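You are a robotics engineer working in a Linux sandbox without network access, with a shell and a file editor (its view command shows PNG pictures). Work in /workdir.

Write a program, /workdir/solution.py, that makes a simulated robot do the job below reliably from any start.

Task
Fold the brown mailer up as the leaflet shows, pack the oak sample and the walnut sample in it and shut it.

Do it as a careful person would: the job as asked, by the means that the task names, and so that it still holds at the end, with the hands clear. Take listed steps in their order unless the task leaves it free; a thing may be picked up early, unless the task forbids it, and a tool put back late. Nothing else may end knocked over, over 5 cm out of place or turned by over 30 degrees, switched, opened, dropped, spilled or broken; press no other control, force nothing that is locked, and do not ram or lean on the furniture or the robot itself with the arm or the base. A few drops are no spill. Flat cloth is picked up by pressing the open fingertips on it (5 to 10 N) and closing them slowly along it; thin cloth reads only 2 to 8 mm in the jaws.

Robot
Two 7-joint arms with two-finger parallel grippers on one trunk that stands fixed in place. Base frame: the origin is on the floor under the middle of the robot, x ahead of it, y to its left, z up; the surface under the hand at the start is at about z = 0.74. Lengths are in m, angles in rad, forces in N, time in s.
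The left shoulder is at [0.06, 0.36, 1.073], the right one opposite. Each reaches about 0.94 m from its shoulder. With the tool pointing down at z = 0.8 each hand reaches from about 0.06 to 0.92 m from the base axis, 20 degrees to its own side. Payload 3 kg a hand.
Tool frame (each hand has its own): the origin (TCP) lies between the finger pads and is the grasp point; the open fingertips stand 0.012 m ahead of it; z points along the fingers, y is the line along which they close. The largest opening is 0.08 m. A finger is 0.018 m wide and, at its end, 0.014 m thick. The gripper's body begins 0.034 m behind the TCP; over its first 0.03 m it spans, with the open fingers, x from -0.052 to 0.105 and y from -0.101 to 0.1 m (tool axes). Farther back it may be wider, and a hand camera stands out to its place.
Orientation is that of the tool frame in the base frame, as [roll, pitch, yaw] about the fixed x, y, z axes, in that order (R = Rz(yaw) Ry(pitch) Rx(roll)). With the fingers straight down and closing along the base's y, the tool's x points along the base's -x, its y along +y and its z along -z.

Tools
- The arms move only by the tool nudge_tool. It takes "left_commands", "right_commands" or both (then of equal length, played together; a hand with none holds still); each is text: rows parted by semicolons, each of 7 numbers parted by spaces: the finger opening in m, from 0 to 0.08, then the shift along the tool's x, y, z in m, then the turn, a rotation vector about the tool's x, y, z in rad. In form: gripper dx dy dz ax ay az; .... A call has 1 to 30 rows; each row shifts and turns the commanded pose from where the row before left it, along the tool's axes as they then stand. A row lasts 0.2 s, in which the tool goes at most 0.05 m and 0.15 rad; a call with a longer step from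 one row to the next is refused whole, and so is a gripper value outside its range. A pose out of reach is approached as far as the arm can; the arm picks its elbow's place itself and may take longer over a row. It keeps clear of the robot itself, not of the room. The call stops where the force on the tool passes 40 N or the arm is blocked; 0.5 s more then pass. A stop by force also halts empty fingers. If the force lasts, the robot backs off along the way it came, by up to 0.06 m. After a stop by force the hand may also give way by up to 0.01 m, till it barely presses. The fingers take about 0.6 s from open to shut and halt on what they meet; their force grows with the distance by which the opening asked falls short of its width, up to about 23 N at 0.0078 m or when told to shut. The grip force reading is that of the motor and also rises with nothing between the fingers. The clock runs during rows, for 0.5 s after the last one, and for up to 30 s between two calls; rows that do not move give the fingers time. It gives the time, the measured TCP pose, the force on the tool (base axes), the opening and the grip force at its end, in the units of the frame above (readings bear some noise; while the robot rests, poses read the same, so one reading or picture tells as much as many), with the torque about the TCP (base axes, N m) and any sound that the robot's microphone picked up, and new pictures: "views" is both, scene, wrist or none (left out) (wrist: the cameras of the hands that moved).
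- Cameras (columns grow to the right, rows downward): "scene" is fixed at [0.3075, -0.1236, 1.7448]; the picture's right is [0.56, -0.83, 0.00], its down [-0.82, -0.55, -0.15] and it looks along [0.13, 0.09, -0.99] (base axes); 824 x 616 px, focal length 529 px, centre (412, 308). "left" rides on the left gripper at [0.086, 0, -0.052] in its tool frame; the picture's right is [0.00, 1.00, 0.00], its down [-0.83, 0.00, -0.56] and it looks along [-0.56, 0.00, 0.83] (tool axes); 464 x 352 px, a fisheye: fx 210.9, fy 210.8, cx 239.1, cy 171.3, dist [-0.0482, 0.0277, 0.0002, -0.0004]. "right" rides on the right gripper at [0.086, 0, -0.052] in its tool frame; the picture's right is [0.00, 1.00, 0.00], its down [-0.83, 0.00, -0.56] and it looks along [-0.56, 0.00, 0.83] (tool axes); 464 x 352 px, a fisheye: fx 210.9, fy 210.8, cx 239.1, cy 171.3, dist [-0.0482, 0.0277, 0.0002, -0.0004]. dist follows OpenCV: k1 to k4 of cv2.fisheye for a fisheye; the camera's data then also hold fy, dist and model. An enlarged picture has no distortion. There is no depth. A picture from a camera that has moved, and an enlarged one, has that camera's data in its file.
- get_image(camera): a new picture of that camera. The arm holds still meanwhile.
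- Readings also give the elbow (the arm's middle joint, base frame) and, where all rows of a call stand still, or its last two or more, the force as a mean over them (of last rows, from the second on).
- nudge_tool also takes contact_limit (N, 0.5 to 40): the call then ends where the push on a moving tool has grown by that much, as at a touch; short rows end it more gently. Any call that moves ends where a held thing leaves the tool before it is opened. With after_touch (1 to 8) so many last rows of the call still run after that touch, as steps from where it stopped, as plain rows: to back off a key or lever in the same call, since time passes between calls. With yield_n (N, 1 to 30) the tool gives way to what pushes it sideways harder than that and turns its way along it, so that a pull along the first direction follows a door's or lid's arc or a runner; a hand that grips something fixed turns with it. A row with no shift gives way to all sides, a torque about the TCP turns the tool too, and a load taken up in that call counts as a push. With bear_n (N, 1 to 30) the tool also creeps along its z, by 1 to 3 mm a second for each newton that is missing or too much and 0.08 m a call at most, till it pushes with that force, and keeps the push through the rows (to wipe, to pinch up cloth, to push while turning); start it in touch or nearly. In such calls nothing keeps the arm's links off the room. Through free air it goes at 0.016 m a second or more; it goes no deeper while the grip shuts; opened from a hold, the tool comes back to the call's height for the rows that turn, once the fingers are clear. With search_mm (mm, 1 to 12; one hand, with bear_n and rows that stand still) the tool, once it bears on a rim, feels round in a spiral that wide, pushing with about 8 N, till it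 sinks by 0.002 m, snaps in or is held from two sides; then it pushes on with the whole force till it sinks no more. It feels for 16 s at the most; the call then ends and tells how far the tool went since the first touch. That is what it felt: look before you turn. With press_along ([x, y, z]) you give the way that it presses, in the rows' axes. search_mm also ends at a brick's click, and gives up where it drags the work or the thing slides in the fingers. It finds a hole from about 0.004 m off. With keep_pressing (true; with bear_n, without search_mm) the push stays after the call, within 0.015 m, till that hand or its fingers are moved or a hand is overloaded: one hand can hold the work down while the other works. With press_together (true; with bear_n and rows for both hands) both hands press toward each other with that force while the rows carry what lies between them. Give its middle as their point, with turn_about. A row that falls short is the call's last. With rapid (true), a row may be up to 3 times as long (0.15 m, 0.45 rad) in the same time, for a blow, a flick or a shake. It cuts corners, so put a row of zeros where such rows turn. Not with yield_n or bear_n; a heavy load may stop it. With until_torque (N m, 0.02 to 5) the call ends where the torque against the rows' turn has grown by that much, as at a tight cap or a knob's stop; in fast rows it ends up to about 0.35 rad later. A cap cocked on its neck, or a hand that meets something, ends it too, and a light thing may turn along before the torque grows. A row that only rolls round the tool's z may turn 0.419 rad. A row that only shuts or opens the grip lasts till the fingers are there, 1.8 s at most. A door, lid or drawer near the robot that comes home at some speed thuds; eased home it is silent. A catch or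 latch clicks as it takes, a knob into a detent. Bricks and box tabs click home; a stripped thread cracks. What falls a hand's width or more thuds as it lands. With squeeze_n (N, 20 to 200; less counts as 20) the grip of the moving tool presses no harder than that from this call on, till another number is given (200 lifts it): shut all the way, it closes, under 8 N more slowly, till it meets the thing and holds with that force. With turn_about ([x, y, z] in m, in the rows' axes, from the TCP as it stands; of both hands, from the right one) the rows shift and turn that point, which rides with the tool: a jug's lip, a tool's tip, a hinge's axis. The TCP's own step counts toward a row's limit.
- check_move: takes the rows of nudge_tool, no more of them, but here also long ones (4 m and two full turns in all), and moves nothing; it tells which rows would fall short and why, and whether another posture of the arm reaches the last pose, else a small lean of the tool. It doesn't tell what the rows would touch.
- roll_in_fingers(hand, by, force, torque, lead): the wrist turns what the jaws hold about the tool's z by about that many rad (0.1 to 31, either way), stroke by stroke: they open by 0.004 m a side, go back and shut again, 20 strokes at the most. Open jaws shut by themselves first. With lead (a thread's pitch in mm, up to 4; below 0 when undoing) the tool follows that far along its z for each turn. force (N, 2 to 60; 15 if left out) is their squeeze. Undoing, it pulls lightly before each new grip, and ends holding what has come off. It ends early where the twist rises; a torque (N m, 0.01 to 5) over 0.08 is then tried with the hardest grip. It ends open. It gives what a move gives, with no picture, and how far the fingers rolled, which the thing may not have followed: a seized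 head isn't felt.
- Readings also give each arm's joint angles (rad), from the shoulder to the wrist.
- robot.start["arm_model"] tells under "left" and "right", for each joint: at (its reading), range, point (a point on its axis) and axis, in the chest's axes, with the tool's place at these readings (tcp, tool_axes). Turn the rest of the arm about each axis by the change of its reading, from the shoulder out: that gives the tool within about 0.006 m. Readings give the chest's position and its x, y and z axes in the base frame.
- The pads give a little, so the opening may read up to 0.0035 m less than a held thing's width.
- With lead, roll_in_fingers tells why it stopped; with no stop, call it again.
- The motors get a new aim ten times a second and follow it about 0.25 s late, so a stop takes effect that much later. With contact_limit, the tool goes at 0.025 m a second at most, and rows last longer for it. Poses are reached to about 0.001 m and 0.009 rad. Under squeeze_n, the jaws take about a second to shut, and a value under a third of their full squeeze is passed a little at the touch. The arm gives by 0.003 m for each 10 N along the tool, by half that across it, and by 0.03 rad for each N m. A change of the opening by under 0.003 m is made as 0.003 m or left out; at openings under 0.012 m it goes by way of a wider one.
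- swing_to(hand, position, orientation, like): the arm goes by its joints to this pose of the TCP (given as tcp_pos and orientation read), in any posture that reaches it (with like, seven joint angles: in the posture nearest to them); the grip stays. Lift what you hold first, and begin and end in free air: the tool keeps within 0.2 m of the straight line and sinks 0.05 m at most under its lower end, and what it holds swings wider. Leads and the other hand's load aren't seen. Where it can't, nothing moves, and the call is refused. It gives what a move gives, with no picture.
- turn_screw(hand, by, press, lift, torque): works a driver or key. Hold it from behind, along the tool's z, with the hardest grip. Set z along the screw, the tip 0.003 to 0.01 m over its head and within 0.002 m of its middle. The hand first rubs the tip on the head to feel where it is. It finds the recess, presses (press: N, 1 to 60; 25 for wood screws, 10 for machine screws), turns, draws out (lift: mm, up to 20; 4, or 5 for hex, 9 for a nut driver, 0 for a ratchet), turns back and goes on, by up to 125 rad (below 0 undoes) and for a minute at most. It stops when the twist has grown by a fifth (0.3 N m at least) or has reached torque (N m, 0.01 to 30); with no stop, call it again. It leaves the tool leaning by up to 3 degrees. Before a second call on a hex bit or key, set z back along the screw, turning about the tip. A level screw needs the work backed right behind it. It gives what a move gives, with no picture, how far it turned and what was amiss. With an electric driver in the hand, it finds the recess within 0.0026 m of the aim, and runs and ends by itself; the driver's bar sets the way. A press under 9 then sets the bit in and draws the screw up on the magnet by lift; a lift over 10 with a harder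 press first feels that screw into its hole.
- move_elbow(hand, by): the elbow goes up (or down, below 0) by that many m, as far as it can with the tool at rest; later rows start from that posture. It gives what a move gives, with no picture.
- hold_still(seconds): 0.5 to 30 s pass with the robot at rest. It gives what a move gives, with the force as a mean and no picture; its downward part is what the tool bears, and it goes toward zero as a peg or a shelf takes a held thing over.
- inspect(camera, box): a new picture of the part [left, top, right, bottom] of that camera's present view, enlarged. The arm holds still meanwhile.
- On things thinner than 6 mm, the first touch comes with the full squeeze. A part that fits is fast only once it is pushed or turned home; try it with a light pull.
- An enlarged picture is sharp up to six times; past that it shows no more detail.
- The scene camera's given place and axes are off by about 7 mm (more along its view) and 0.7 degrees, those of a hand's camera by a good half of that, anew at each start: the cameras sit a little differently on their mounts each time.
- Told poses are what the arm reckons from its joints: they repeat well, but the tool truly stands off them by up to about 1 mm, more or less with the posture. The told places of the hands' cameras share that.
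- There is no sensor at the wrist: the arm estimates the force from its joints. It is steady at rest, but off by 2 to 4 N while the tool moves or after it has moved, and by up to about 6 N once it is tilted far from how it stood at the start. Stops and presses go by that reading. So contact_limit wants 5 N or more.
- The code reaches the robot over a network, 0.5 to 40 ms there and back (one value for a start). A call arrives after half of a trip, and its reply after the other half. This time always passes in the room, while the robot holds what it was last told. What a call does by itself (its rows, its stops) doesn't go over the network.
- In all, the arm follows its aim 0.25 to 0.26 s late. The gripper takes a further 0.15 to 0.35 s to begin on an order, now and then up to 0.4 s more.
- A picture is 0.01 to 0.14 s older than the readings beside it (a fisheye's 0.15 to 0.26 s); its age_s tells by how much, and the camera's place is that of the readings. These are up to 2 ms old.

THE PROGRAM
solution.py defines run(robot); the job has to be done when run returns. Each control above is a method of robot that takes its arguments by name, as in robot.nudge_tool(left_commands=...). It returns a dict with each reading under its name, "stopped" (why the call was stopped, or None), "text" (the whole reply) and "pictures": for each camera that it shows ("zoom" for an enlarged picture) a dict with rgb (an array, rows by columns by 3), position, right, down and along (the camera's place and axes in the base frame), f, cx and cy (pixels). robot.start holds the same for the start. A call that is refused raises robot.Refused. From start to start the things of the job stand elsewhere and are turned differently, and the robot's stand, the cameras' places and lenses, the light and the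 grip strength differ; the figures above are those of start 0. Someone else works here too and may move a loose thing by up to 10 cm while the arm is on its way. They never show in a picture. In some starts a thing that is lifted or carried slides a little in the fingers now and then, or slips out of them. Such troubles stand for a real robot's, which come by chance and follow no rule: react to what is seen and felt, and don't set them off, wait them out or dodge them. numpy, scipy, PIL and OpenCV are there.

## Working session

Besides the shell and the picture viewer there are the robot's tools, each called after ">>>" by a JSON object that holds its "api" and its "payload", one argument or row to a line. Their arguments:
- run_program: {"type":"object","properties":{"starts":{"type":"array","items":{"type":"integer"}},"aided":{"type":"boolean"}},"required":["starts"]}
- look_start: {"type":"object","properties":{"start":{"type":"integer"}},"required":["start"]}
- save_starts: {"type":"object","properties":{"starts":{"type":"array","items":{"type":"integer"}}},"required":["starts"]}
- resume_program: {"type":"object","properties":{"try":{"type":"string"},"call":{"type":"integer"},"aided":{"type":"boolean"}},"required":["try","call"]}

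Start 0 reads:
time: 0.0
left_tcp_pos: [0.5534, 0.1451, 1.0179]
left_orientation: [-3.141, 0.0, -3.142]
left_force: [0.0, 0.0, 0.0]
left_ft_torque: [0.0, 0.0, 0.0]
left_gripper_width: 0.08
left_finger_force: 0.1
left_joint angles: [0.321, 0.03, 0.091, 2.176, -0.003, 0.935, 0.412]
left_elbow: [0.1451, 0.324, 1.386]
right_tcp_pos: [0.6129, -0.3303, 1.0599]
right_orientation: [-3.141, 0.0, -3.14]
right_force: [0.0, 0.0, 0.0]
right_ft_torque: [0.0, 0.0, 0.0]
right_gripper_width: 0.08
right_finger_force: 0.1
right_joint angles: [0.07, 0.03, -0.017, 2.063, 0.002, 1.051, 0.051]
right_elbow: [0.152, -0.355, 1.3861]
chest position: [0.0001, -0.0, 1.073]
chest axes: [[1.0, 0.0, 0.0], [0.0, 1.0, 0.0], [0.0, 0.0, 1.0]]
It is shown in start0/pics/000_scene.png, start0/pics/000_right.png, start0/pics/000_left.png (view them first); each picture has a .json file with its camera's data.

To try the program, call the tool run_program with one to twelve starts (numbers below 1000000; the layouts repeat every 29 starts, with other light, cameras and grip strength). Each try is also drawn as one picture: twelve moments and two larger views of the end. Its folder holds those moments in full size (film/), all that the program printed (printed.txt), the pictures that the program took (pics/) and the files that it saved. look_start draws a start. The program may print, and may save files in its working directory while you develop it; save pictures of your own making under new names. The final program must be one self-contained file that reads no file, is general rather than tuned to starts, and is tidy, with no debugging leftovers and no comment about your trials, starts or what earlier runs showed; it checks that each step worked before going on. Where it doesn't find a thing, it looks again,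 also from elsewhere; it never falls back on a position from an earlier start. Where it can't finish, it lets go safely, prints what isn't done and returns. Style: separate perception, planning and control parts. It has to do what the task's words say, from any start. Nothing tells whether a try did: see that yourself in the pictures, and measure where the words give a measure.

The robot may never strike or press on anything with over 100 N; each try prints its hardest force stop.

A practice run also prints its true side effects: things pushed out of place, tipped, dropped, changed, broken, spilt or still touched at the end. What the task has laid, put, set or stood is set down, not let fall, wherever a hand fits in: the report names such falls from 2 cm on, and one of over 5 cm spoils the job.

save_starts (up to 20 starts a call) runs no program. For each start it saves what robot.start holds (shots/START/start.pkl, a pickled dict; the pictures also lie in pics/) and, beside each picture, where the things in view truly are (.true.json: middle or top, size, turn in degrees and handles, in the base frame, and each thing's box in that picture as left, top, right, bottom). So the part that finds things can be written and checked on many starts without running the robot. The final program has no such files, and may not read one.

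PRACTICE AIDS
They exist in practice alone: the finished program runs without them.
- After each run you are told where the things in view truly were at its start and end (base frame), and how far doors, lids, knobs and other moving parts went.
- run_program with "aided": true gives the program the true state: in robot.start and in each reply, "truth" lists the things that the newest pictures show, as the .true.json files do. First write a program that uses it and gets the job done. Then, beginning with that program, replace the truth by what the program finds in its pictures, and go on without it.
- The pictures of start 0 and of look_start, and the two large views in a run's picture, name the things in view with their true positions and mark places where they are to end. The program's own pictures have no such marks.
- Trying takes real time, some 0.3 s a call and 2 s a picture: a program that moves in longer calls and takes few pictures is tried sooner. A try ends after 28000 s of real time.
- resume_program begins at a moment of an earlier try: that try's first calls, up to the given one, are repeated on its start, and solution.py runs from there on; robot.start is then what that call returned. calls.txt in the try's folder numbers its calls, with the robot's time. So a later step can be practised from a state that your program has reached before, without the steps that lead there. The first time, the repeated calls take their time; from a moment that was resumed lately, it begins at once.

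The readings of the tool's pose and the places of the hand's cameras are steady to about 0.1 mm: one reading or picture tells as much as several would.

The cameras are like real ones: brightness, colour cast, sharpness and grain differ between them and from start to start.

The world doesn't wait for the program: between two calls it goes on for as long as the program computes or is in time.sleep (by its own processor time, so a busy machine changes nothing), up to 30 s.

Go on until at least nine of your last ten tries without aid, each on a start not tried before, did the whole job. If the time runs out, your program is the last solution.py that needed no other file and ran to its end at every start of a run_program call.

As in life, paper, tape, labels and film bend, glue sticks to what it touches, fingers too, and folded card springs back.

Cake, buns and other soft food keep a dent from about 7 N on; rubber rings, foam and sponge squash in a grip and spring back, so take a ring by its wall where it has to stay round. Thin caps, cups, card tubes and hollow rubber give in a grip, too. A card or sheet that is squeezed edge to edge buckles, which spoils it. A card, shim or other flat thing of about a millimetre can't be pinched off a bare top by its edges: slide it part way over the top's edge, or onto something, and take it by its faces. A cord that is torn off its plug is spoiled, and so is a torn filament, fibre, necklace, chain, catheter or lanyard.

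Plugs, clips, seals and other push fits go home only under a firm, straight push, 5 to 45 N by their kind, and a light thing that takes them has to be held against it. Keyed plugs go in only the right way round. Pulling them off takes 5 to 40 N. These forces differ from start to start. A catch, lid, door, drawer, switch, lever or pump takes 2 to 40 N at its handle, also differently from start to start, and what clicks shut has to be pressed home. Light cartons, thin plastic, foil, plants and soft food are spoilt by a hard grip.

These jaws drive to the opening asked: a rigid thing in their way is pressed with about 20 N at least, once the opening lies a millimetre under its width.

```bash
cd /workdir; ls -laR . | head -50; cat start0/pics/*.json; nproc; free -g; python3 -V
```

```text
.:
total 16
drwxr-xr-x  4 agent agent 4096 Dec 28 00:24 .
drwxr-xr-x 22 root  root  4096 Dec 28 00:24 ..
drwxr-xr-x  2 agent agent 4096 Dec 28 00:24 pics
drwxr-xr-x  3 agent agent 4096 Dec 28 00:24 start0

./pics:
total 8
drwxr-xr-x 2 agent agent 4096 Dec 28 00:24 .
drwxr-xr-x 4 agent agent 4096 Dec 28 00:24 ..

./start0:
total 12
drwxr-xr-x 3 agent agent 4096 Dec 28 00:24 .
drwxr-xr-x 4 agent agent 4096 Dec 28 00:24 ..
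drwxr-xr-x 2 agent agent 4096 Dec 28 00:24 pics

./start0/pics:
total 1296
drwxr-xr-x 2 agent agent   4096 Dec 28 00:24 .
drwxr-xr-x 3 agent agent   4096 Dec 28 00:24 ..
-rw-r--r-- 1 agent agent    269 Jan  1  1970 000_left.json
-rw-r--r-- 1 agent agent 247172 Jan  1  1970 000_left.png
-rw-r--r-- 1 agent agent    272 Jan  1  1970 000_right.json
-rw-r--r-- 1 agent agent 239879 Jan  1  1970 000_right.png
-rw-r--r-- 1 agent agent    198 Jan  1  1970 000_scene.json
-rw-r--r-- 1 agent agent 812715 Jan  1  1970 000_scene.png
{"position": [0.4672, 0.1456, 1.07], "right": [0.0014, 1.0, 0.001], "down": [0.8261, -0.0017, 0.5636], "along": [0.5636, 0.0001, -0.8261], "f": 210.9, "cx": 239.1, "cy": 171.3, "fy": 210.8, "dist": [-0.0482, 0.0277, 0.0002, -0.0004], "model": "fisheye", "age_s": 0.216}{"position": [0.5275, -0.329, 1.112], "right": [-0.0007, 1.0, 0.0015], "down": [0.8262, -0.0004, 0.5635], "along": [0.5635, 0.0017, -0.8262], "f": 210.9, "cx": 239.1, "cy": 171.3, "fy": 210.8, "dist": [-0.0482, 0.0277, 0.0002, -0.0004], "model": "fisheye", "age_s": 0.201}{"position": [0.3075, -0.1236, 1.7448], "right": [0.5565, -0.8309, 0.0], "down": [-0.8209, -0.5498, -0.1541], "along": [0.128, 0.0857, -0.9881], "f": 529.4, "cx": 412.0, "cy": 308.0, "age_s": 0.044}2
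               total        used        free      shared  buff/cache   available
Mem:               3           0           3           0           0           3
Swap:              0           0           0
Python 3.13.15
```

View /workdir/start0/pics/000_scene.png

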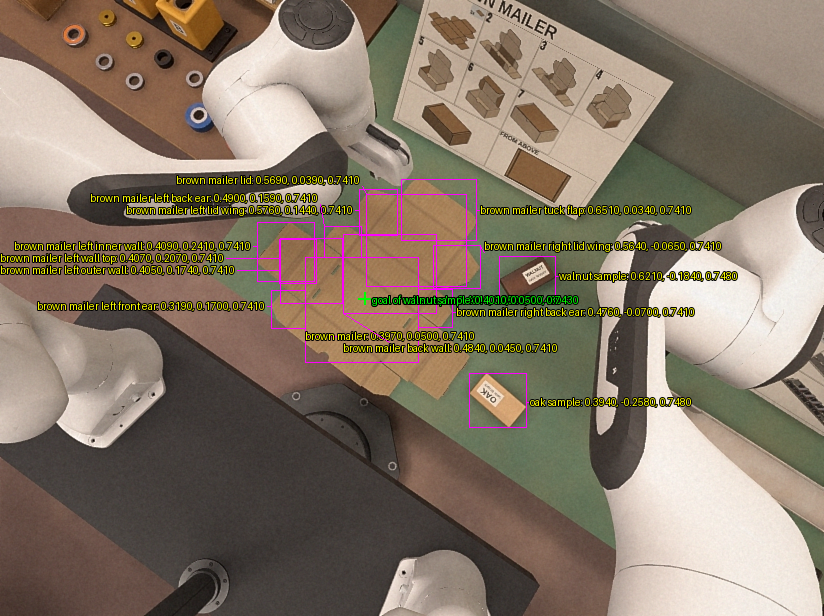

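View /workdir/start0/pics/000_right.png

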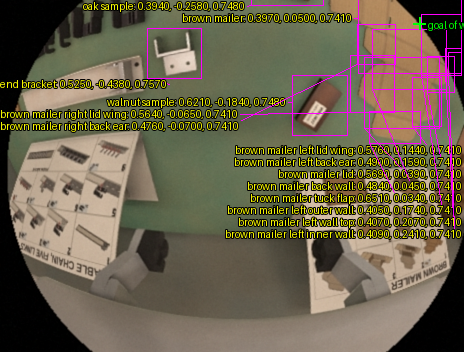

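View /workdir/start0/pics/000_left.png

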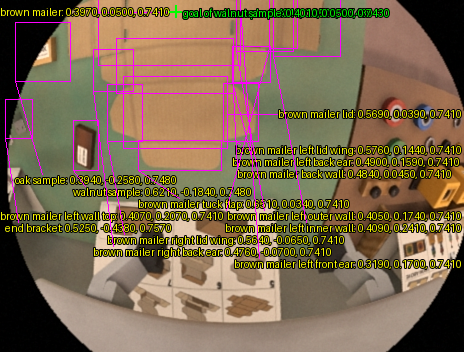

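>>> {"api": "save_starts", "payload": {
  "starts": [0,1,2,3,4,5,6,7,8,9,10,11,12,13,14,15,16,17,18,19]
}}

```text
shots/0: start.pkl, pics/000_scene.true.json, pics/000_right.true.json, pics/000_left.true.json
shots/1: start.pkl, pics/000_scene.true.json, pics/000_right.true.json, pics/000_left.true.json
shots/2: start.pkl, pics/000_scene.true.json, pics/000_right.true.json, pics/000_left.true.json
shots/3: start.pkl, pics/000_scene.true.json, pics/000_right.true.json, pics/000_left.true.json
shots/4: start.pkl, pics/000_scene.true.json, pics/000_right.true.json, pics/000_left.true.json
shots/5: start.pkl, pics/000_scene.true.json, pics/000_right.true.json, pics/000_left.true.json
shots/6: start.pkl, pics/000_scene.true.json, pics/000_right.true.json, pics/000_left.true.json
shots/7: start.pkl, pics/000_scene.true.json, pics/000_right.true.json, pics/000_left.true.json
shots/8: start.pkl, pics/000_scene.true.json, pics/000_right.true.json, pics/000_left.true.json
shots/9: start.pkl, pics/000_scene.true.json, pics/000_right.true.json, pics/000_left.true.json
shots/10: start.pkl, pics/000_scene.true.json, pics/000_right.true.json, pics/000_left.true.json
shots/11: start.pkl, pics/000_scene.true.json, pics/000_right.true.json, pics/000_left.true.json
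shots/12: start.pkl, pics/000_scene.true.json, pics/000_right.true.json, pics/000_left.true.json
shots/13: start.pkl, pics/000_scene.true.json, pics/000_right.true.json, pics/000_left.true.json
shots/14: start.pkl, pics/000_scene.true.json, pics/000_right.true.json, pics/000_left.true.json
shots/15: start.pkl, pics/000_scene.true.json, pics/000_right.true.json, pics/000_left.true.json
shots/16: start.pkl, pics/000_scene.true.json, pics/000_right.true.json, pics/000_left.true.json
shots/17: start.pkl, pics/000_scene.true.json, pics/000_right.true.json, pics/000_left.true.json
shots/18: start.pkl, pics/000_scene.true.json, pics/000_right.true.json, pics/000_left.true.json
shots/19: start.pkl, pics/000_scene.true.json, pics/000_right.true.json, pics/000_left.true.json
```

```bash
cd /workdir; ls shots shots/0 shots/0/pics; cat shots/0/pics/*scene.true.json
```

```text
shots:
0
1
10
11
12
13
14
15
16
17
18
19
2
3
4
5
6
7
8
9

shots/0:
pics
start.pkl

shots/0/pics:
000_left.json
000_left.png
000_left.true.json
000_right.json
000_right.png
000_right.true.json
000_scene.json
000_scene.png
000_scene.true.json
{"time_s": 0.0, "things": [{"name": "brown mailer", "centre": [0.397, 0.05, 0.741], "size": [0.186, 0.113, 0.003], "yaw": -93.0, "tilt": 0, "foot_top_z": [0.74, 0.743], "box": [305, 257, 418, 362]}, {"name": "oak sample", "centre": [0.394, -0.258, 0.748], "size": [0.095, 0.05, 0.017], "yaw": 83.0, "tilt": 0, "foot_top_z": [0.74, 0.757], "box": [469, 373, 526, 427]}, {"name": "brown mailer inside", "top": [0.401, 0.05, 0.743], "size": [0.142, 0.086], "yaw": -93.0}, {"name": "walnut sample", "centre": [0.621, -0.184, 0.748], "size": [0.095, 0.05, 0.017], "yaw": -27.0, "tilt": 0, "foot_top_z": [0.74, 0.757], "box": [499, 256, 555, 302]}, {"name": "brown mailer left lid wing",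 "centre": [0.576, 0.144, 0.741], "handles": [[0.589, 0.164, 0.741]], "moves": "turns", "axis": [1.0, -0.06, 0.0], "pivot": [0.573, 0.121, 0.741], "now": 0.0, "shut_open": [90.0, 0.0], "box": [359, 189, 397, 235]}, {"name": "brown mailer left back ear", "centre": [0.49, 0.159, 0.741], "handles": [[0.487, 0.179, 0.741]], "moves": "turns", "axis": [1.0, -0.06, 0.0], "pivot": [0.49, 0.134, 0.741], "now": 0.0, "shut_open": [90.0, 0.0], "box": [324, 226, 361, 257]}, {"name": "brown mailer lid", "centre": [0.569, 0.039, 0.741], "moves": "turns", "axis": [-0.06, -1.0, 0.0], "pivot": [0.515, 0.043, 0.741], "now": -0.0, "shut_open": [90.0, 0.0], "box": [366, 194, 466, 286]}, {"name": "brown mailer back wall", "centre": [0.484, 0.045, 0.741], "moves": "turns", "axis": [-0.06, -1.0, 0.0], "pivot": [0.454, 0.046, 0.741], "now": -0.0, "shut_open": [90.0, 0.0], "box": [343, 234, 436, 313]}, {"name": "brown mailer tuck flap", "centre": [0.651, 0.034, 0.741], "handles": [[0.67, 0.033, 0.741]], "moves": "turns", "axis": [-0.06, -1.0, 0.0], "pivot": [0.624, 0.036, 0.741], "now": -0.0, "shut_open": [90.0, 0.0], "box": [401, 179, 476, 240]}, {"name": "brown mailer left outer wall", "centre": [0.405, 0.174, 0.741], "moves": "turns", "axis": [1.0, -0.06, 0.0], "pivot": [0.403, 0.143, 0.741], "now": -0.0, "shut_open": [90.0, 0.0], "box": [280, 238, 342, 303]}, {"name": "brown mailer left wall top", "centre": [0.407, 0.207, 0.741], "moves": "turns", "axis": [1.0, -0.06, 0.0], "pivot": [0.407, 0.204, 0.741], "now": 0.0, "shut_open": [90.0, 0.0], "box": [279, 239, 316, 283]}, {"name": "brown mailer left inner wall", "centre": [0.409, 0.241, 0.741], "handles": [[0.41, 0.263, 0.741]], "moves": "turns", "axis": [1.0, -0.06, 0.0], "pivot": [0.407, 0.211, 0.741], "now": 0.0, "shut_open": [90.0, 0.0],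 "box": [257, 222, 314, 281]}, {"name": "end bracket", "centre": [0.525, -0.438, 0.757], "size": [0.076, 0.058, 0.034], "yaw": 5.0, "tilt": 0, "foot_top_z": [0.74, 0.774]}, {"name": "brown mailer right lid wing", "centre": [0.564, -0.065, 0.741], "handles": [[0.574, -0.087, 0.741]], "moves": "turns", "axis": [-1.0, 0.06, 0.0], "pivot": [0.563, -0.042, 0.741], "now": 0.0, "shut_open": [90.0, 0.0], "box": [433, 245, 480, 288]}, {"name": "brown mailer right back ear", "centre": [0.476, -0.07, 0.741], "handles": [[0.471, -0.089, 0.741]], "moves": "turns", "axis": [-1.0, 0.06, 0.0], "pivot": [0.479, -0.045, 0.741], "now": 0.0, "shut_open": [90.0, 0.0], "box": [418, 289, 452, 327]}, {"name": "brown mailer left front ear", "centre": [0.319, 0.17, 0.741], "handles": [[0.324, 0.189, 0.741]], "moves": "turns", "axis": [1.0, -0.06, 0.0], "pivot": [0.315, 0.145, 0.741], "now": -0.0, "shut_open": [90.0, 0.0], "box": [271, 290, 305, 328]}]}
```

```bash
cd /workdir; cat > /tmp/a.py <<'E'
import json,glob,pickle
for s in range(20):
    d={}
    for c in ('scene','left','right'):
        for t in json.load(open(f'shots/{s}/pics/000_{c}.true.json'))['things']:
            d[t['name']]=t
    m=d['brown mailer']
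    print(s,m['centre'],m['size'],m['yaw'],[(k,v['centre'],v.get('size'),v.get('yaw')) for k,v in d.items() if not k.startswith('brown')], d.get('brown mailer inside'))
st=pickle.load(open('shots/0/start.pkl','rb'))
for k,v in st.items():
    if k!='pictures': print(k,v)
print({k:list(v) for k,v in st['pictures'].items()})
E
python3 /tmp/a.py; python3 -c "
from PIL import Image
import numpy as np
ims=[Image.open(f'/workdir/shots/{s}/pics/000_scene.png') for s in range(20)]
for k in range(0,20,4):
    W=Image.new('RGB',(824*2,616*2))
    for i in range(4): W.paste(ims[k+i],(824*(i%2),616*(i//2)))
    W.save(f'/tmp/m{k}.png')
"
```

```text
0 [0.397, 0.05, 0.741] [0.186, 0.113, 0.003] -93.0 [('oak sample', [0.394, -0.258, 0.748], [0.095, 0.05, 0.017], 83.0), ('walnut sample', [0.621, -0.184, 0.748], [0.095, 0.05, 0.017], -27.0), ('end bracket', [0.525, -0.438, 0.757], [0.076, 0.058, 0.034], 5.0)] {'name': 'brown mailer inside', 'top': [0.401, 0.05, 0.743], 'size': [0.142, 0.086], 'yaw': -93.0}
1 [0.459, 0.042, 0.741] [0.186, 0.113, 0.003] -97.0 [('oak sample', [0.474, -0.322, 0.748], [0.095, 0.05, 0.017], 7.0), ('walnut sample', [0.594, -0.222, 0.748], [0.095, 0.05, 0.017], -96.0), ('end bracket', [0.525, -0.438, 0.757], [0.076, 0.058, 0.034], 5.0), ('mailer leaflet', [0.867, -0.019, 0.873], [0.42, 0.193, 0.265], -88.0), ('chain link', [0.408, -0.62, 0.757], [0.088, 0.058, 0.034], -6.0)] {'name': 'brown mailer inside', 'top': [0.463, 0.041, 0.743], 'size': [0.142, 0.086], 'yaw': -97.0}
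2 [0.44, 0.146, 0.741] [0.186, 0.113, 0.003] -113.0 [('oak sample', [0.383, -0.144, 0.748], [0.095, 0.05, 0.017], -51.0), ('walnut sample', [0.632, -0.129, 0.748], [0.095, 0.05, 0.017], 123.0), ('end bracket', [0.525, -0.288, 0.757], [0.076, 0.058, 0.034], 5.0), ('chain link', [0.413, -0.375, 0.757], [0.088, 0.058, 0.034], 0.0)] {'name': 'brown mailer inside', 'top': [0.443, 0.144, 0.743], 'size': [0.142, 0.086], 'yaw': -113.0}
3 [0.575, 0.148, 0.741] [0.186, 0.113, 0.003] -173.0 [('oak sample', [0.776, -0.162, 0.748], [0.095, 0.05, 0.017], 53.0), ('walnut sample', [0.799, 0.01, 0.748], [0.095, 0.05, 0.017], 55.0)] {'name': 'brown mailer inside', 'top': [0.575, 0.144, 0.743], 'size': [0.142, 0.086], 'yaw': -173.0}
4 [0.438, 0.207, 0.741] [0.186, 0.113, 0.003] -100.0 [('oak sample', [0.367, -0.238, 0.748], [0.095, 0.05, 0.017], 33.0), ('walnut sample', [0.626, -0.066, 0.748], [0.095, 0.05, 0.017], -103.0), ('end bracket', [0.525, -0.288, 0.757], [0.076, 0.058, 0.034], 5.0)] {'name': 'brown mailer inside', 'top': [0.442, 0.207, 0.743], 'size': [0.142, 0.086], 'yaw': -100.0}
5 [0.5, 0.191, 0.741] [0.186, 0.113, 0.003] -91.0 [('oak sample', [0.518, -0.194, 0.748], [0.095, 0.05, 0.017], -164.0), ('walnut sample', [0.715, -0.066, 0.748], [0.095, 0.05, 0.017], 160.0), ('end bracket', [0.625, -0.288, 0.757], [0.076, 0.058, 0.034], 5.0), ('chain link', [0.513, -0.375, 0.757], [0.088, 0.058, 0.034], 0.0)] {'name': 'brown mailer inside', 'top': [0.504, 0.191, 0.743], 'size': [0.142, 0.086], 'yaw': -91.0}
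6 [0.532, 0.086, 0.741] [0.186, 0.113, 0.003] -64.0 [('oak sample', [0.425, -0.201, 0.748], [0.095, 0.05, 0.017], -39.0), ('walnut sample', [0.717, -0.251, 0.748], [0.095, 0.05, 0.017], 143.0), ('end bracket', [0.575, -0.388, 0.757], [0.076, 0.058, 0.034], 5.0), ('chain link', [0.463, -0.475, 0.757], [0.088, 0.058, 0.034], 0.0)] {'name': 'brown mailer inside', 'top': [0.536, 0.088, 0.743], 'size': [0.142, 0.086], 'yaw': -64.0}
7 [0.451, 0.134, 0.741] [0.186, 0.113, 0.003] -9.0 [('oak sample', [0.402, -0.104, 0.748], [0.095, 0.05, 0.017], 33.0), ('walnut sample', [0.722, -0.066, 0.748], [0.095, 0.05, 0.017], 156.0), ('end bracket', [0.525, -0.288, 0.757], [0.076, 0.058, 0.034], 5.0), ('chain link', [0.413, -0.375, 0.757], [0.088, 0.058, 0.034], 0.0)] {'name': 'brown mailer inside', 'top': [0.452, 0.138, 0.743], 'size': [0.142, 0.086], 'yaw': -9.0}
8 [0.462, 0.221, 0.741] [0.186, 0.113, 0.003] -7.0 [('oak sample', [0.429, -0.012, 0.748], [0.095, 0.05, 0.017], 146.0), ('walnut sample', [0.481, -0.163, 0.748], [0.095, 0.05, 0.017], -159.0), ('end bracket', [0.525, -0.288, 0.757], [0.076, 0.058, 0.034], 5.0)] {'name': 'brown mailer inside', 'top': [0.463, 0.225, 0.743], 'size': [0.142, 0.086], 'yaw': -7.0}
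9 [0.515, 0.089, 0.741] [0.186, 0.113, 0.003] -135.0 [('oak sample', [0.399, -0.235, 0.748], [0.095, 0.05, 0.017], 75.0), ('walnut sample', [0.525, -0.225, 0.748], [0.095, 0.05, 0.017], -5.0), ('end bracket', [0.525, -0.388, 0.757], [0.076, 0.058, 0.034], 5.0)] {'name': 'brown mailer inside', 'top': [0.518, 0.086, 0.743], 'size': [0.142, 0.086], 'yaw': -135.0}
10 [0.418, 0.173, 0.741] [0.186, 0.113, 0.003] -87.0 [('oak sample', [0.544, -0.087, 0.748], [0.095, 0.05, 0.017], -79.0), ('walnut sample', [0.442, -0.185, 0.748], [0.095, 0.05, 0.017], 109.0), ('end bracket', [0.525, -0.338, 0.757], [0.076, 0.058, 0.034], 5.0), ('red sanding drum', [0.543, 0.543, 0.75], [0.056, 0.056, 0.02], 90.0)] {'name': 'brown mailer inside', 'top': [0.422, 0.173, 0.743], 'size': [0.142, 0.086], 'yaw': -87.0}
11 [0.595, 0.181, 0.741] [0.186, 0.113, 0.003] 25.0 [('oak sample', [0.459, -0.056, 0.748], [0.095, 0.05, 0.017], -164.0), ('walnut sample', [0.655, -0.041, 0.748], [0.095, 0.05, 0.017], -11.0), ('end bracket', [0.575, -0.288, 0.757], [0.076, 0.058, 0.034], 5.0), ('chain link', [0.463, -0.375, 0.757], [0.088, 0.058, 0.034], 0.0)] {'name': 'brown mailer inside', 'top': [0.594, 0.184, 0.743], 'size': [0.142, 0.086], 'yaw': 25.0}
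12 [0.504, 0.187, 0.741] [0.186, 0.113, 0.003] 122.0 [('oak sample', [0.373, -0.138, 0.748], [0.095, 0.05, 0.017], -80.0), ('walnut sample', [0.61, -0.195, 0.748], [0.095, 0.05, 0.017], 18.0), ('end bracket', [0.475, -0.338, 0.757], [0.076, 0.058, 0.034], 5.0)] {'name': 'brown mailer inside', 'top': [0.5, 0.185, 0.743], 'size': [0.142, 0.086], 'yaw': 122.0}
13 [0.418, 0.098, 0.741] [0.186, 0.113, 0.003] -102.0 [('oak sample', [0.418, -0.187, 0.748], [0.095, 0.05, 0.017], -9.0), ('walnut sample', [0.632, -0.148, 0.748], [0.095, 0.05, 0.017], -121.0), ('end bracket', [0.525, -0.338, 0.757], [0.076, 0.058, 0.034], 5.0)] {'name': 'brown mailer inside', 'top': [0.422, 0.097, 0.743], 'size': [0.142, 0.086], 'yaw': -102.0}
14 [0.436, 0.095, 0.741] [0.186, 0.113, 0.003] -50.0 [('oak sample', [0.383, -0.239, 0.748], [0.095, 0.05, 0.017], 177.0), ('walnut sample', [0.598, -0.225, 0.748], [0.095, 0.05, 0.017], -90.0), ('end bracket', [0.475, -0.388, 0.757], [0.076, 0.058, 0.034], 5.0), ('mailer leaflet', [0.806, 0.046, 0.873], [0.42, 0.193, 0.265], -93.0), ('knurled screw', [0.668, 0.493, 0.764], [0.028, 0.028, 0.037], 90.0)] {'name': 'brown mailer inside', 'top': [0.439, 0.097, 0.743], 'size': [0.142, 0.086], 'yaw': -50.0}
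15 [0.388, 0.165, 0.741] [0.186, 0.113, 0.003] -82.0 [('oak sample', [0.39, -0.14, 0.748], [0.095, 0.05, 0.017], -173.0), ('walnut sample', [0.553, -0.064, 0.748], [0.095, 0.05, 0.017], 14.0), ('red sanding drum', [0.493, 0.543, 0.75], [0.056, 0.056, 0.02], 90.0), ('end bracket', [0.475, -0.338, 0.757], [0.076, 0.058, 0.034], 5.0), ('knurled screw', [0.668, 0.543, 0.764], [0.028, 0.028, 0.037], 90.0)] {'name': 'brown mailer inside', 'top': [0.392, 0.165, 0.743], 'size': [0.142, 0.086], 'yaw': -82.0}
16 [0.546, 0.172, 0.741] [0.186, 0.113, 0.003] 41.0 [('oak sample', [0.364, -0.208, 0.748], [0.095, 0.05, 0.017], 153.0), ('walnut sample', [0.506, -0.146, 0.748], [0.095, 0.05, 0.017], -177.0), ('end bracket', [0.525, -0.338, 0.757], [0.076, 0.058, 0.034], 5.0), ('red sanding drum', [0.543, 0.543, 0.75], [0.056, 0.056, 0.02], 90.0), ('knurled screw', [0.718, 0.543, 0.764], [0.028, 0.028, 0.037], 90.0)] {'name': 'brown mailer inside', 'top': [0.543, 0.175, 0.743], 'size': [0.142, 0.086], 'yaw': 41.0}
17 [0.44, 0.095, 0.741] [0.186, 0.113, 0.003] -25.0 [('oak sample', [0.319, -0.216, 0.748], [0.095, 0.05, 0.017], -35.0), ('walnut sample', [0.461, -0.228, 0.748], [0.095, 0.05, 0.017], 96.0), ('end bracket', [0.475, -0.388, 0.757], [0.076, 0.058, 0.034], 5.0), ('mailer leaflet', [0.82, 0.108, 0.873], [0.42, 0.193, 0.265], -91.0)] {'name': 'brown mailer inside', 'top': [0.442, 0.098, 0.743], 'size': [0.142, 0.086], 'yaw': -25.0}
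18 [0.413, 0.091, 0.741] [0.186, 0.113, 0.003] -121.0 [('oak sample', [0.421, -0.269, 0.748], [0.095, 0.05, 0.017], -90.0), ('walnut sample', [0.674, -0.27, 0.748], [0.095, 0.05, 0.017], 26.0), ('mailer leaflet', [0.868, 0.025, 0.873], [0.42, 0.193, 0.265], -89.0), ('end bracket', [0.525, -0.438, 0.757], [0.076, 0.058, 0.034], 5.0), ('red sanding drum', [0.543, 0.443, 0.75], [0.056, 0.056, 0.02], 90.0)] {'name': 'brown mailer inside', 'top': [0.417, 0.089, 0.743], 'size': [0.142, 0.086], 'yaw': -121.0}
19 [0.452, 0.1, 0.741] [0.186, 0.113, 0.003] -26.0 [('oak sample', [0.4, -0.085, 0.748], [0.095, 0.05, 0.017], 172.0), ('walnut sample', [0.363, -0.205, 0.748], [0.095, 0.05, 0.017], 136.0), ('end bracket', [0.525, -0.338, 0.757], [0.076, 0.058, 0.034], 5.0)] {'name': 'brown mailer inside', 'top': [0.453, 0.104, 0.743], 'size': [0.142, 0.086], 'yaw': -26.0}
stopped None
text time: 0.0
left_tcp_pos: [0.5534, 0.1451, 1.0179]
left_orientation: [-3.141, 0.0, -3.142]
left_force: [0.0, 0.0, 0.0]
left_ft_torque: [0.0, 0.0, 0.0]
left_gripper_width: 0.08
left_finger_force: 0.1
left_joint angles: [0.321, 0.03, 0.091, 2.176, -0.003, 0.935, 0.412]
left_elbow: [0.1451, 0.324, 1.386]
right_tcp_pos: [0.6129, -0.3303, 1.0599]
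right_orientation: [-3.141, 0.0, -3.14]
right_force: [0.0, 0.0, 0.0]
right_ft_torque: [0.0, 0.0, 0.0]
right_gripper_width: 0.08
right_finger_force: 0.1
right_joint angles: [0.07, 0.03, -0.017, 2.063, 0.002, 1.051, 0.051]
right_elbow: [0.152, -0.355, 1.3861]
chest position: [0.0001, -0.0, 1.073]
chest axes: [[1.0, 0.0, 0.0], [0.0, 1.0, 0.0], [0.0, 0.0, 1.0]]
time 0.0
left_tcp_pos [0.5534, 0.1451, 1.0179]
left_orientation [-3.141, 0.0, -3.142]
left_force [0.0, 0.0, 0.0]
left_ft_torque [0.0, 0.0, 0.0]
left_gripper_width 0.08
left_finger_force 0.1
left_joint angles [0.321, 0.03, 0.091, 2.176, -0.003, 0.935, 0.412]
left_elbow [0.1451, 0.324, 1.386]
right_tcp_pos [0.6129, -0.3303, 1.0599]
right_orientation [-3.141, 0.0, -3.14]
right_force [0.0, 0.0, 0.0]
right_ft_torque [0.0, 0.0, 0.0]
right_gripper_width 0.08
right_finger_force 0.1
right_joint angles [0.07, 0.03, -0.017, 2.063, 0.002, 1.051, 0.051]
right_elbow [0.152, -0.355, 1.3861]
chest position [0.0001, -0.0, 1.073]
chest axes [[1.0, 0.0, 0.0], [0.0, 1.0, 0.0], [0.0, 0.0, 1.0]]
arm_model {'left': {'at': [0.32132, 0.03019, 0.09006, 2.1759, -0.00332, 0.93585, 0.4126], 'range': [[-2.86234, 2.86234], [-1.72788, 1.72788], [-2.86234, 2.86234], [0.10472, 3.03687], [-2.86234, 2.86234], [-0.57596, 3.12414], [-3.64774, 2.07694]], 'point': [[0.06, 0.36, 0.0], [0.06, 0.36, 0.0], [0.0691, 0.357, 0.3159], [0.1446, 0.324, 0.3134], [0.4726, 0.1805, 0.1519], [0.4726, 0.1805, 0.1519], [0.5532, 0.1451, 0.0449]], 'axis': [[0.0, 0.0, -1.0], [0.3158, 0.9488, 0.0], [-0.0287, 0.0095, -0.9995], [0.3998, 0.9166, -0.0027], [-0.7372, 0.3233, 0.5934], [0.4016, 0.9158, 0.0], [0.0003, -0.0001, 1.0]], 'slides': [False, False, False, False, False, False, False], 'tcp': [0.5532, 0.1451, -0.0551], 'tool_axes': [[-1.0, 0.0007, 0.0003], [0.0007, 1.0, 0.0001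], [-0.0003, 0.0001, -1.0]]}, 'right': {'at': [0.07016, 0.02915, -0.01676, 2.06263, 0.00122, 1.04999, 0.05149], 'range': [[-2.86234, 2.86234], [-1.72788, 1.72788], [-2.86234, 2.86234], [0.10472, 3.03687], [-2.86234, 2.86234], [-0.57596, 3.12414], [-3.64774, 2.07694]], 'point': [[0.06, -0.36, 0.0], [0.06, -0.36, 0.0], [0.0692, -0.3594, 0.3159], [0.1516, -0.355, 0.3135], [0.5251, -0.3351, 0.1938], [0.5251, -0.3351, 0.1938], [0.613, -0.3304, 0.0868]], 'axis': [[0.0, 0.0, 1.0], [-0.0701, 0.9975, 0.0], [0.0292, 0.002, 0.9996], [-0.0533, 0.9986, -0.0005], [0.866, 0.046, -0.4979], [-0.0528, 0.9986, 0.0006], [-0.0004, 0.0005, -1.0]], 'slides': [False, False, False, False, False, False, False], 'tcp': [0.6129, -0.3303, -0.0132], 'tool_axes': [[-1.0, -0.0014, 0.0004], [-0.0014, 1.0, 0.0005], [-0.0004, 0.0005, -1.0]]}}
{'scene': ['position', 'right', 'down', 'along', 'f', 'cx', 'cy', 'age_s', 'rgb'], 'right': ['position', 'right', 'down', 'along', 'f', 'cx', 'cy', 'fy', 'dist', 'model', 'age_s', 'rgb'], 'left': ['position', 'right', 'down', 'along', 'f', 'cx', 'cy', 'fy', 'dist', 'model', 'age_s', 'rgb']}
```

View /tmp/m0.png

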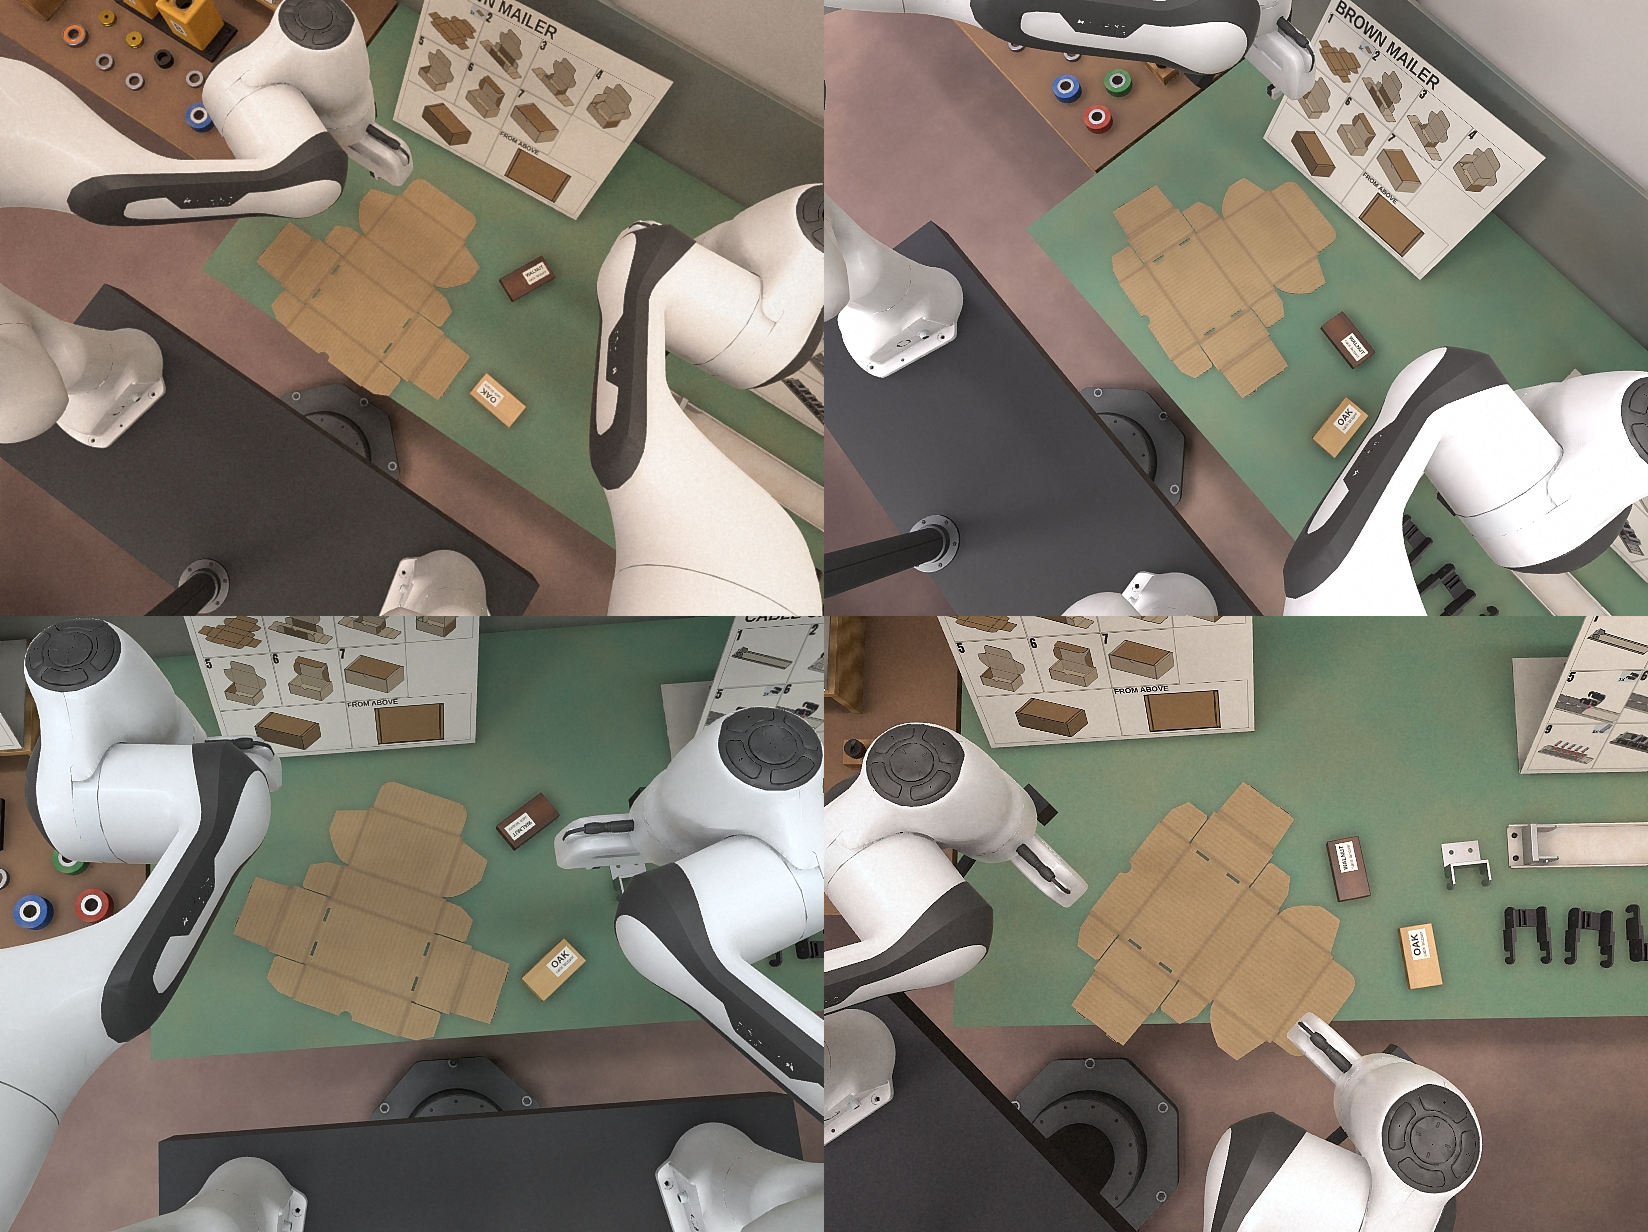

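View /tmp/m4.png

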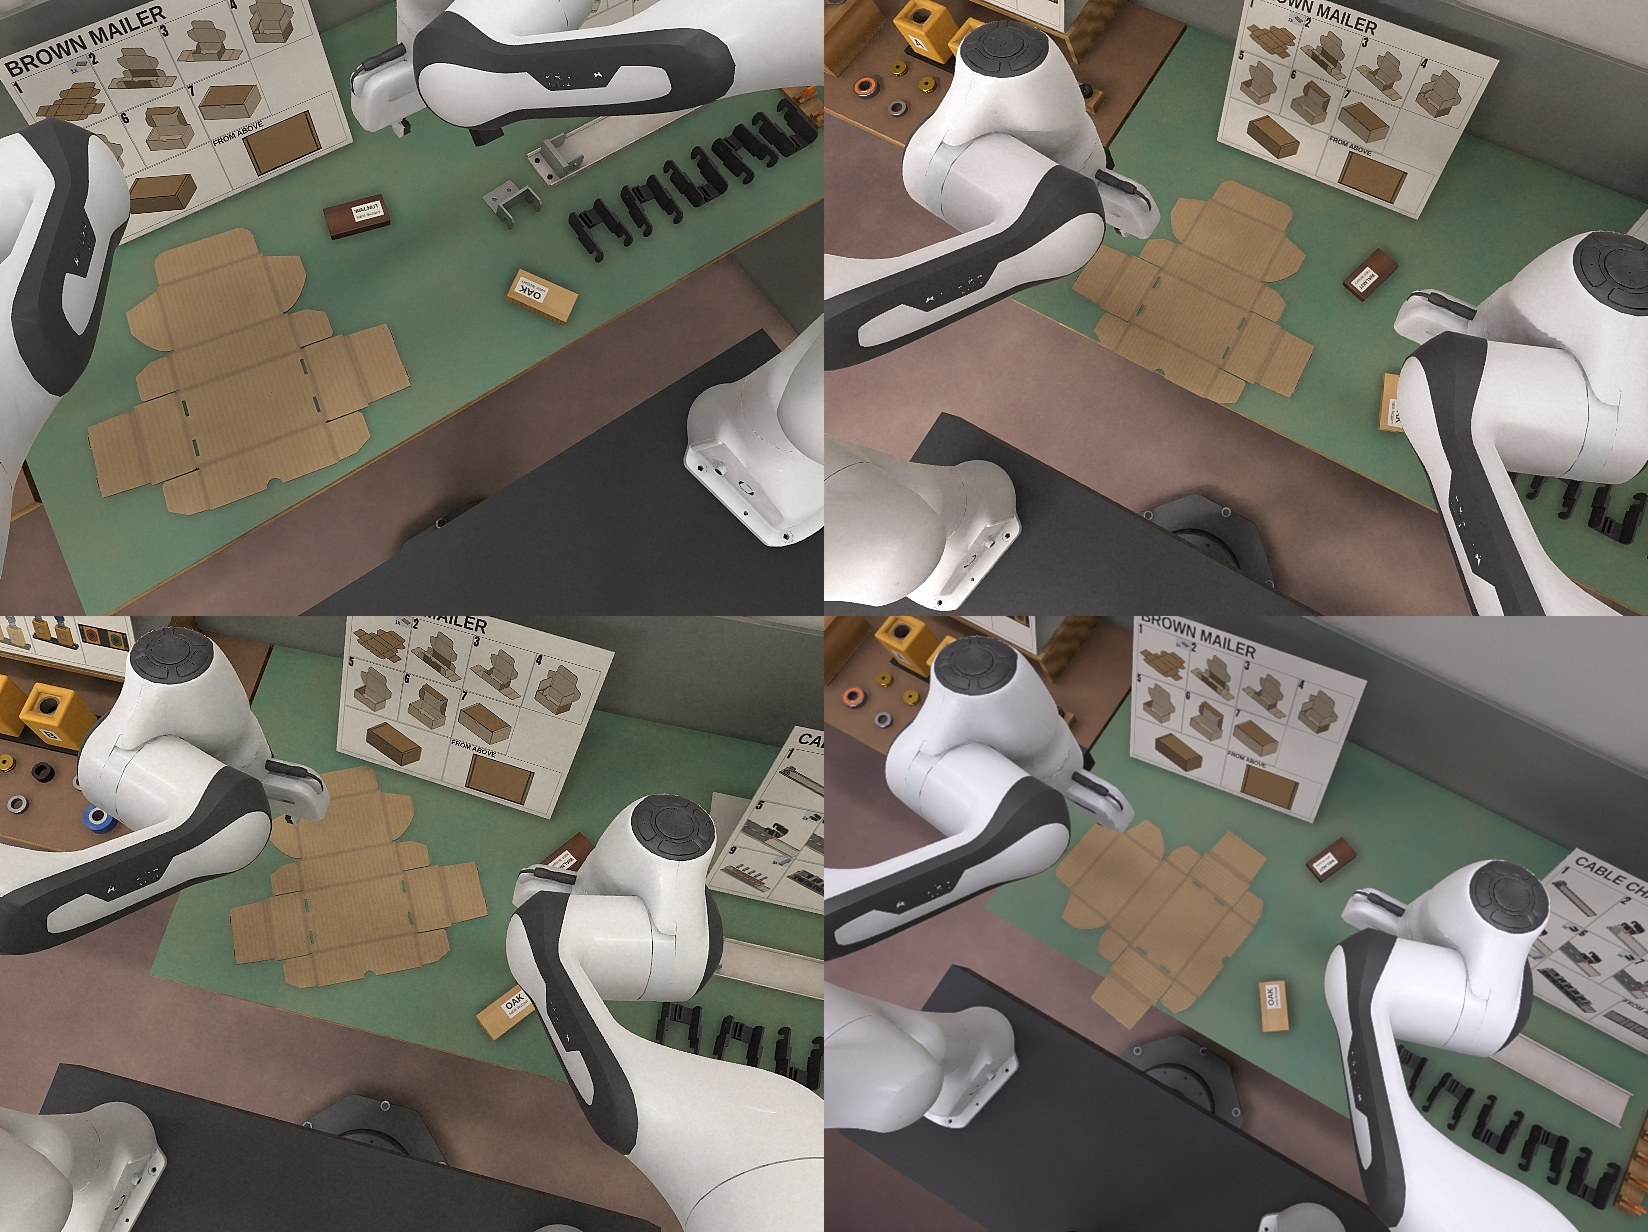

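View /tmp/m8.png

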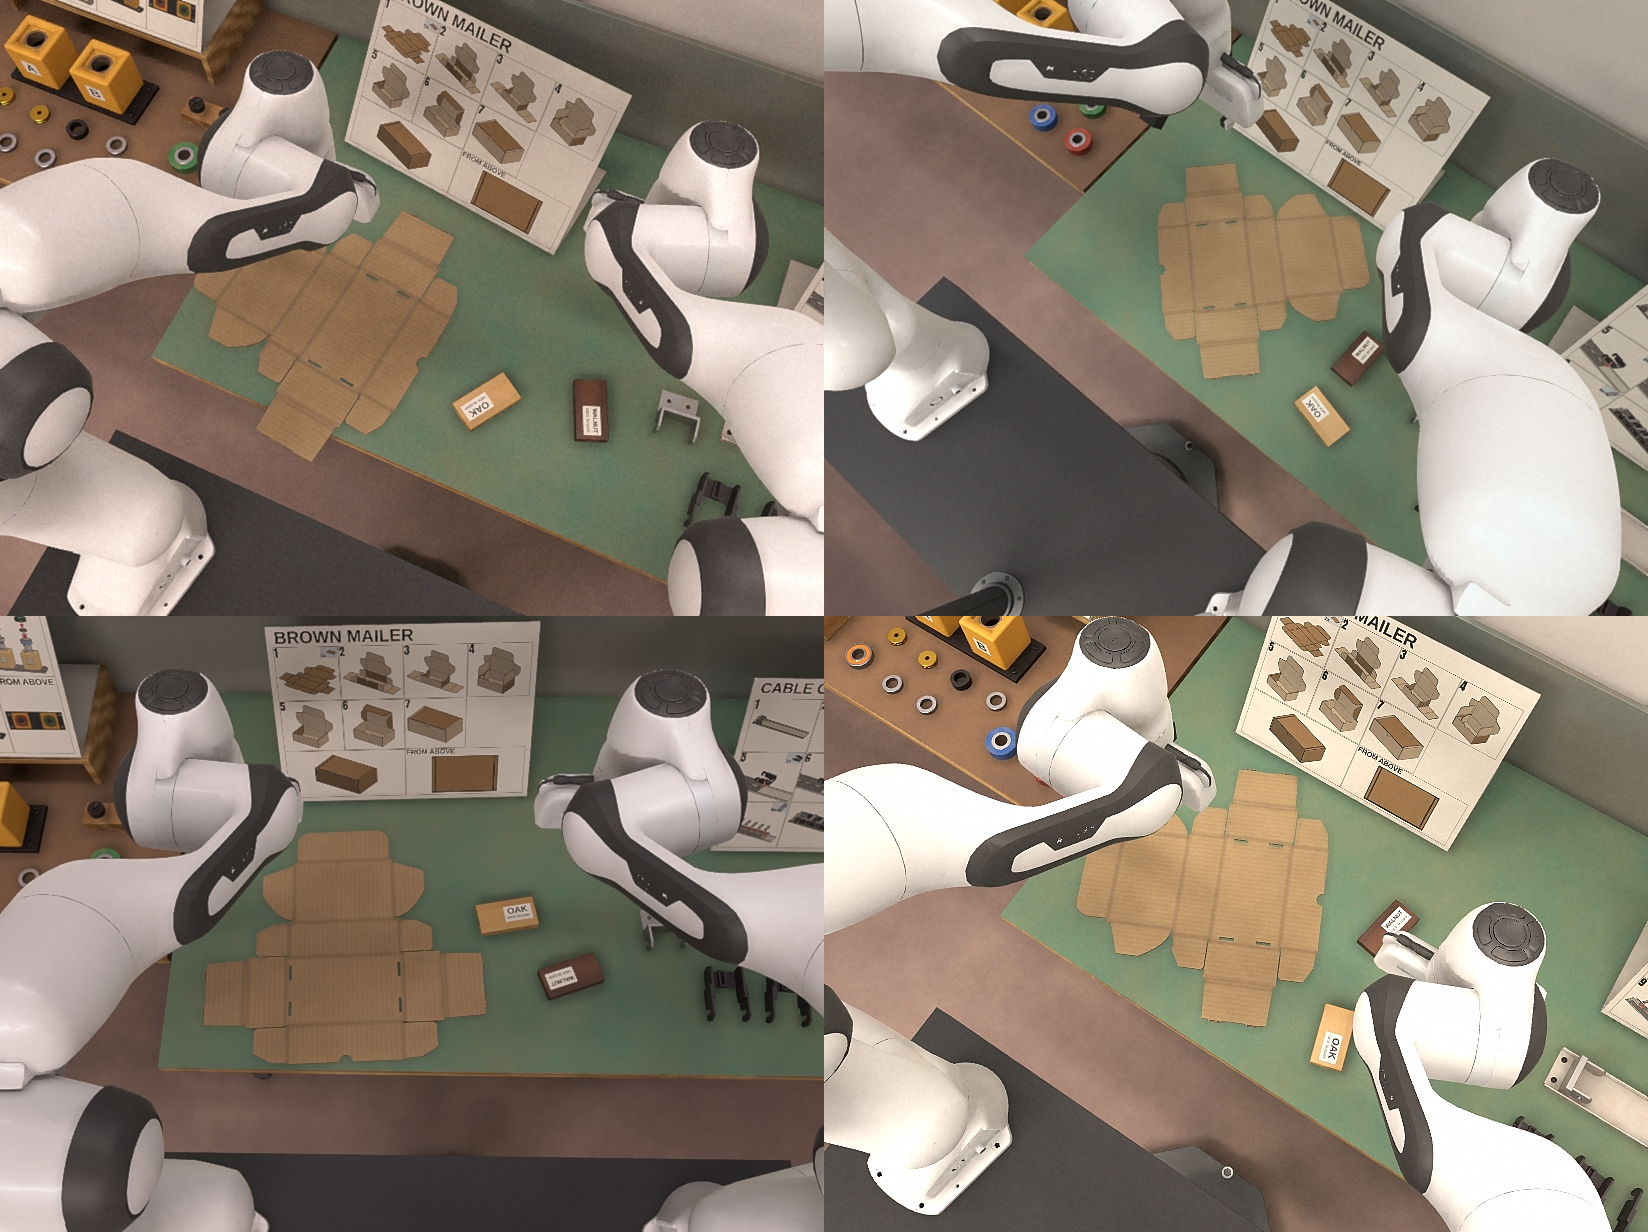

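>>> {"api": "save_starts", "payload": {
  "starts": [20,21,22,23,24,25,26,27,28,29,30,32,41]
}}

```text
shots/20: start.pkl, pics/000_scene.true.json, pics/000_right.true.json, pics/000_left.true.json
shots/21: start.pkl, pics/000_scene.true.json, pics/000_right.true.json, pics/000_left.true.json
shots/22: start.pkl, pics/000_scene.true.json, pics/000_right.true.json, pics/000_left.true.json
shots/23: start.pkl, pics/000_scene.true.json, pics/000_right.true.json, pics/000_left.true.json
shots/24: start.pkl, pics/000_scene.true.json, pics/000_right.true.json, pics/000_left.true.json
shots/25: start.pkl, pics/000_scene.true.json, pics/000_right.true.json, pics/000_left.true.json
shots/26: start.pkl, pics/000_scene.true.json, pics/000_right.true.json, pics/000_left.true.json
shots/27: start.pkl, pics/000_scene.true.json, pics/000_right.true.json, pics/000_left.true.json
shots/28: start.pkl, pics/000_scene.true.json, pics/000_right.true.json, pics/000_left.true.json
shots/29: start.pkl, pics/000_scene.true.json, pics/000_right.true.json, pics/000_left.true.json
shots/30: start.pkl, pics/000_scene.true.json, pics/000_right.true.json, pics/000_left.true.json
shots/32: start.pkl, pics/000_scene.true.json, pics/000_right.true.json, pics/000_left.true.json
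shots/41: start.pkl, pics/000_scene.true.json, pics/000_right.true.json, pics/000_left.true.json
```

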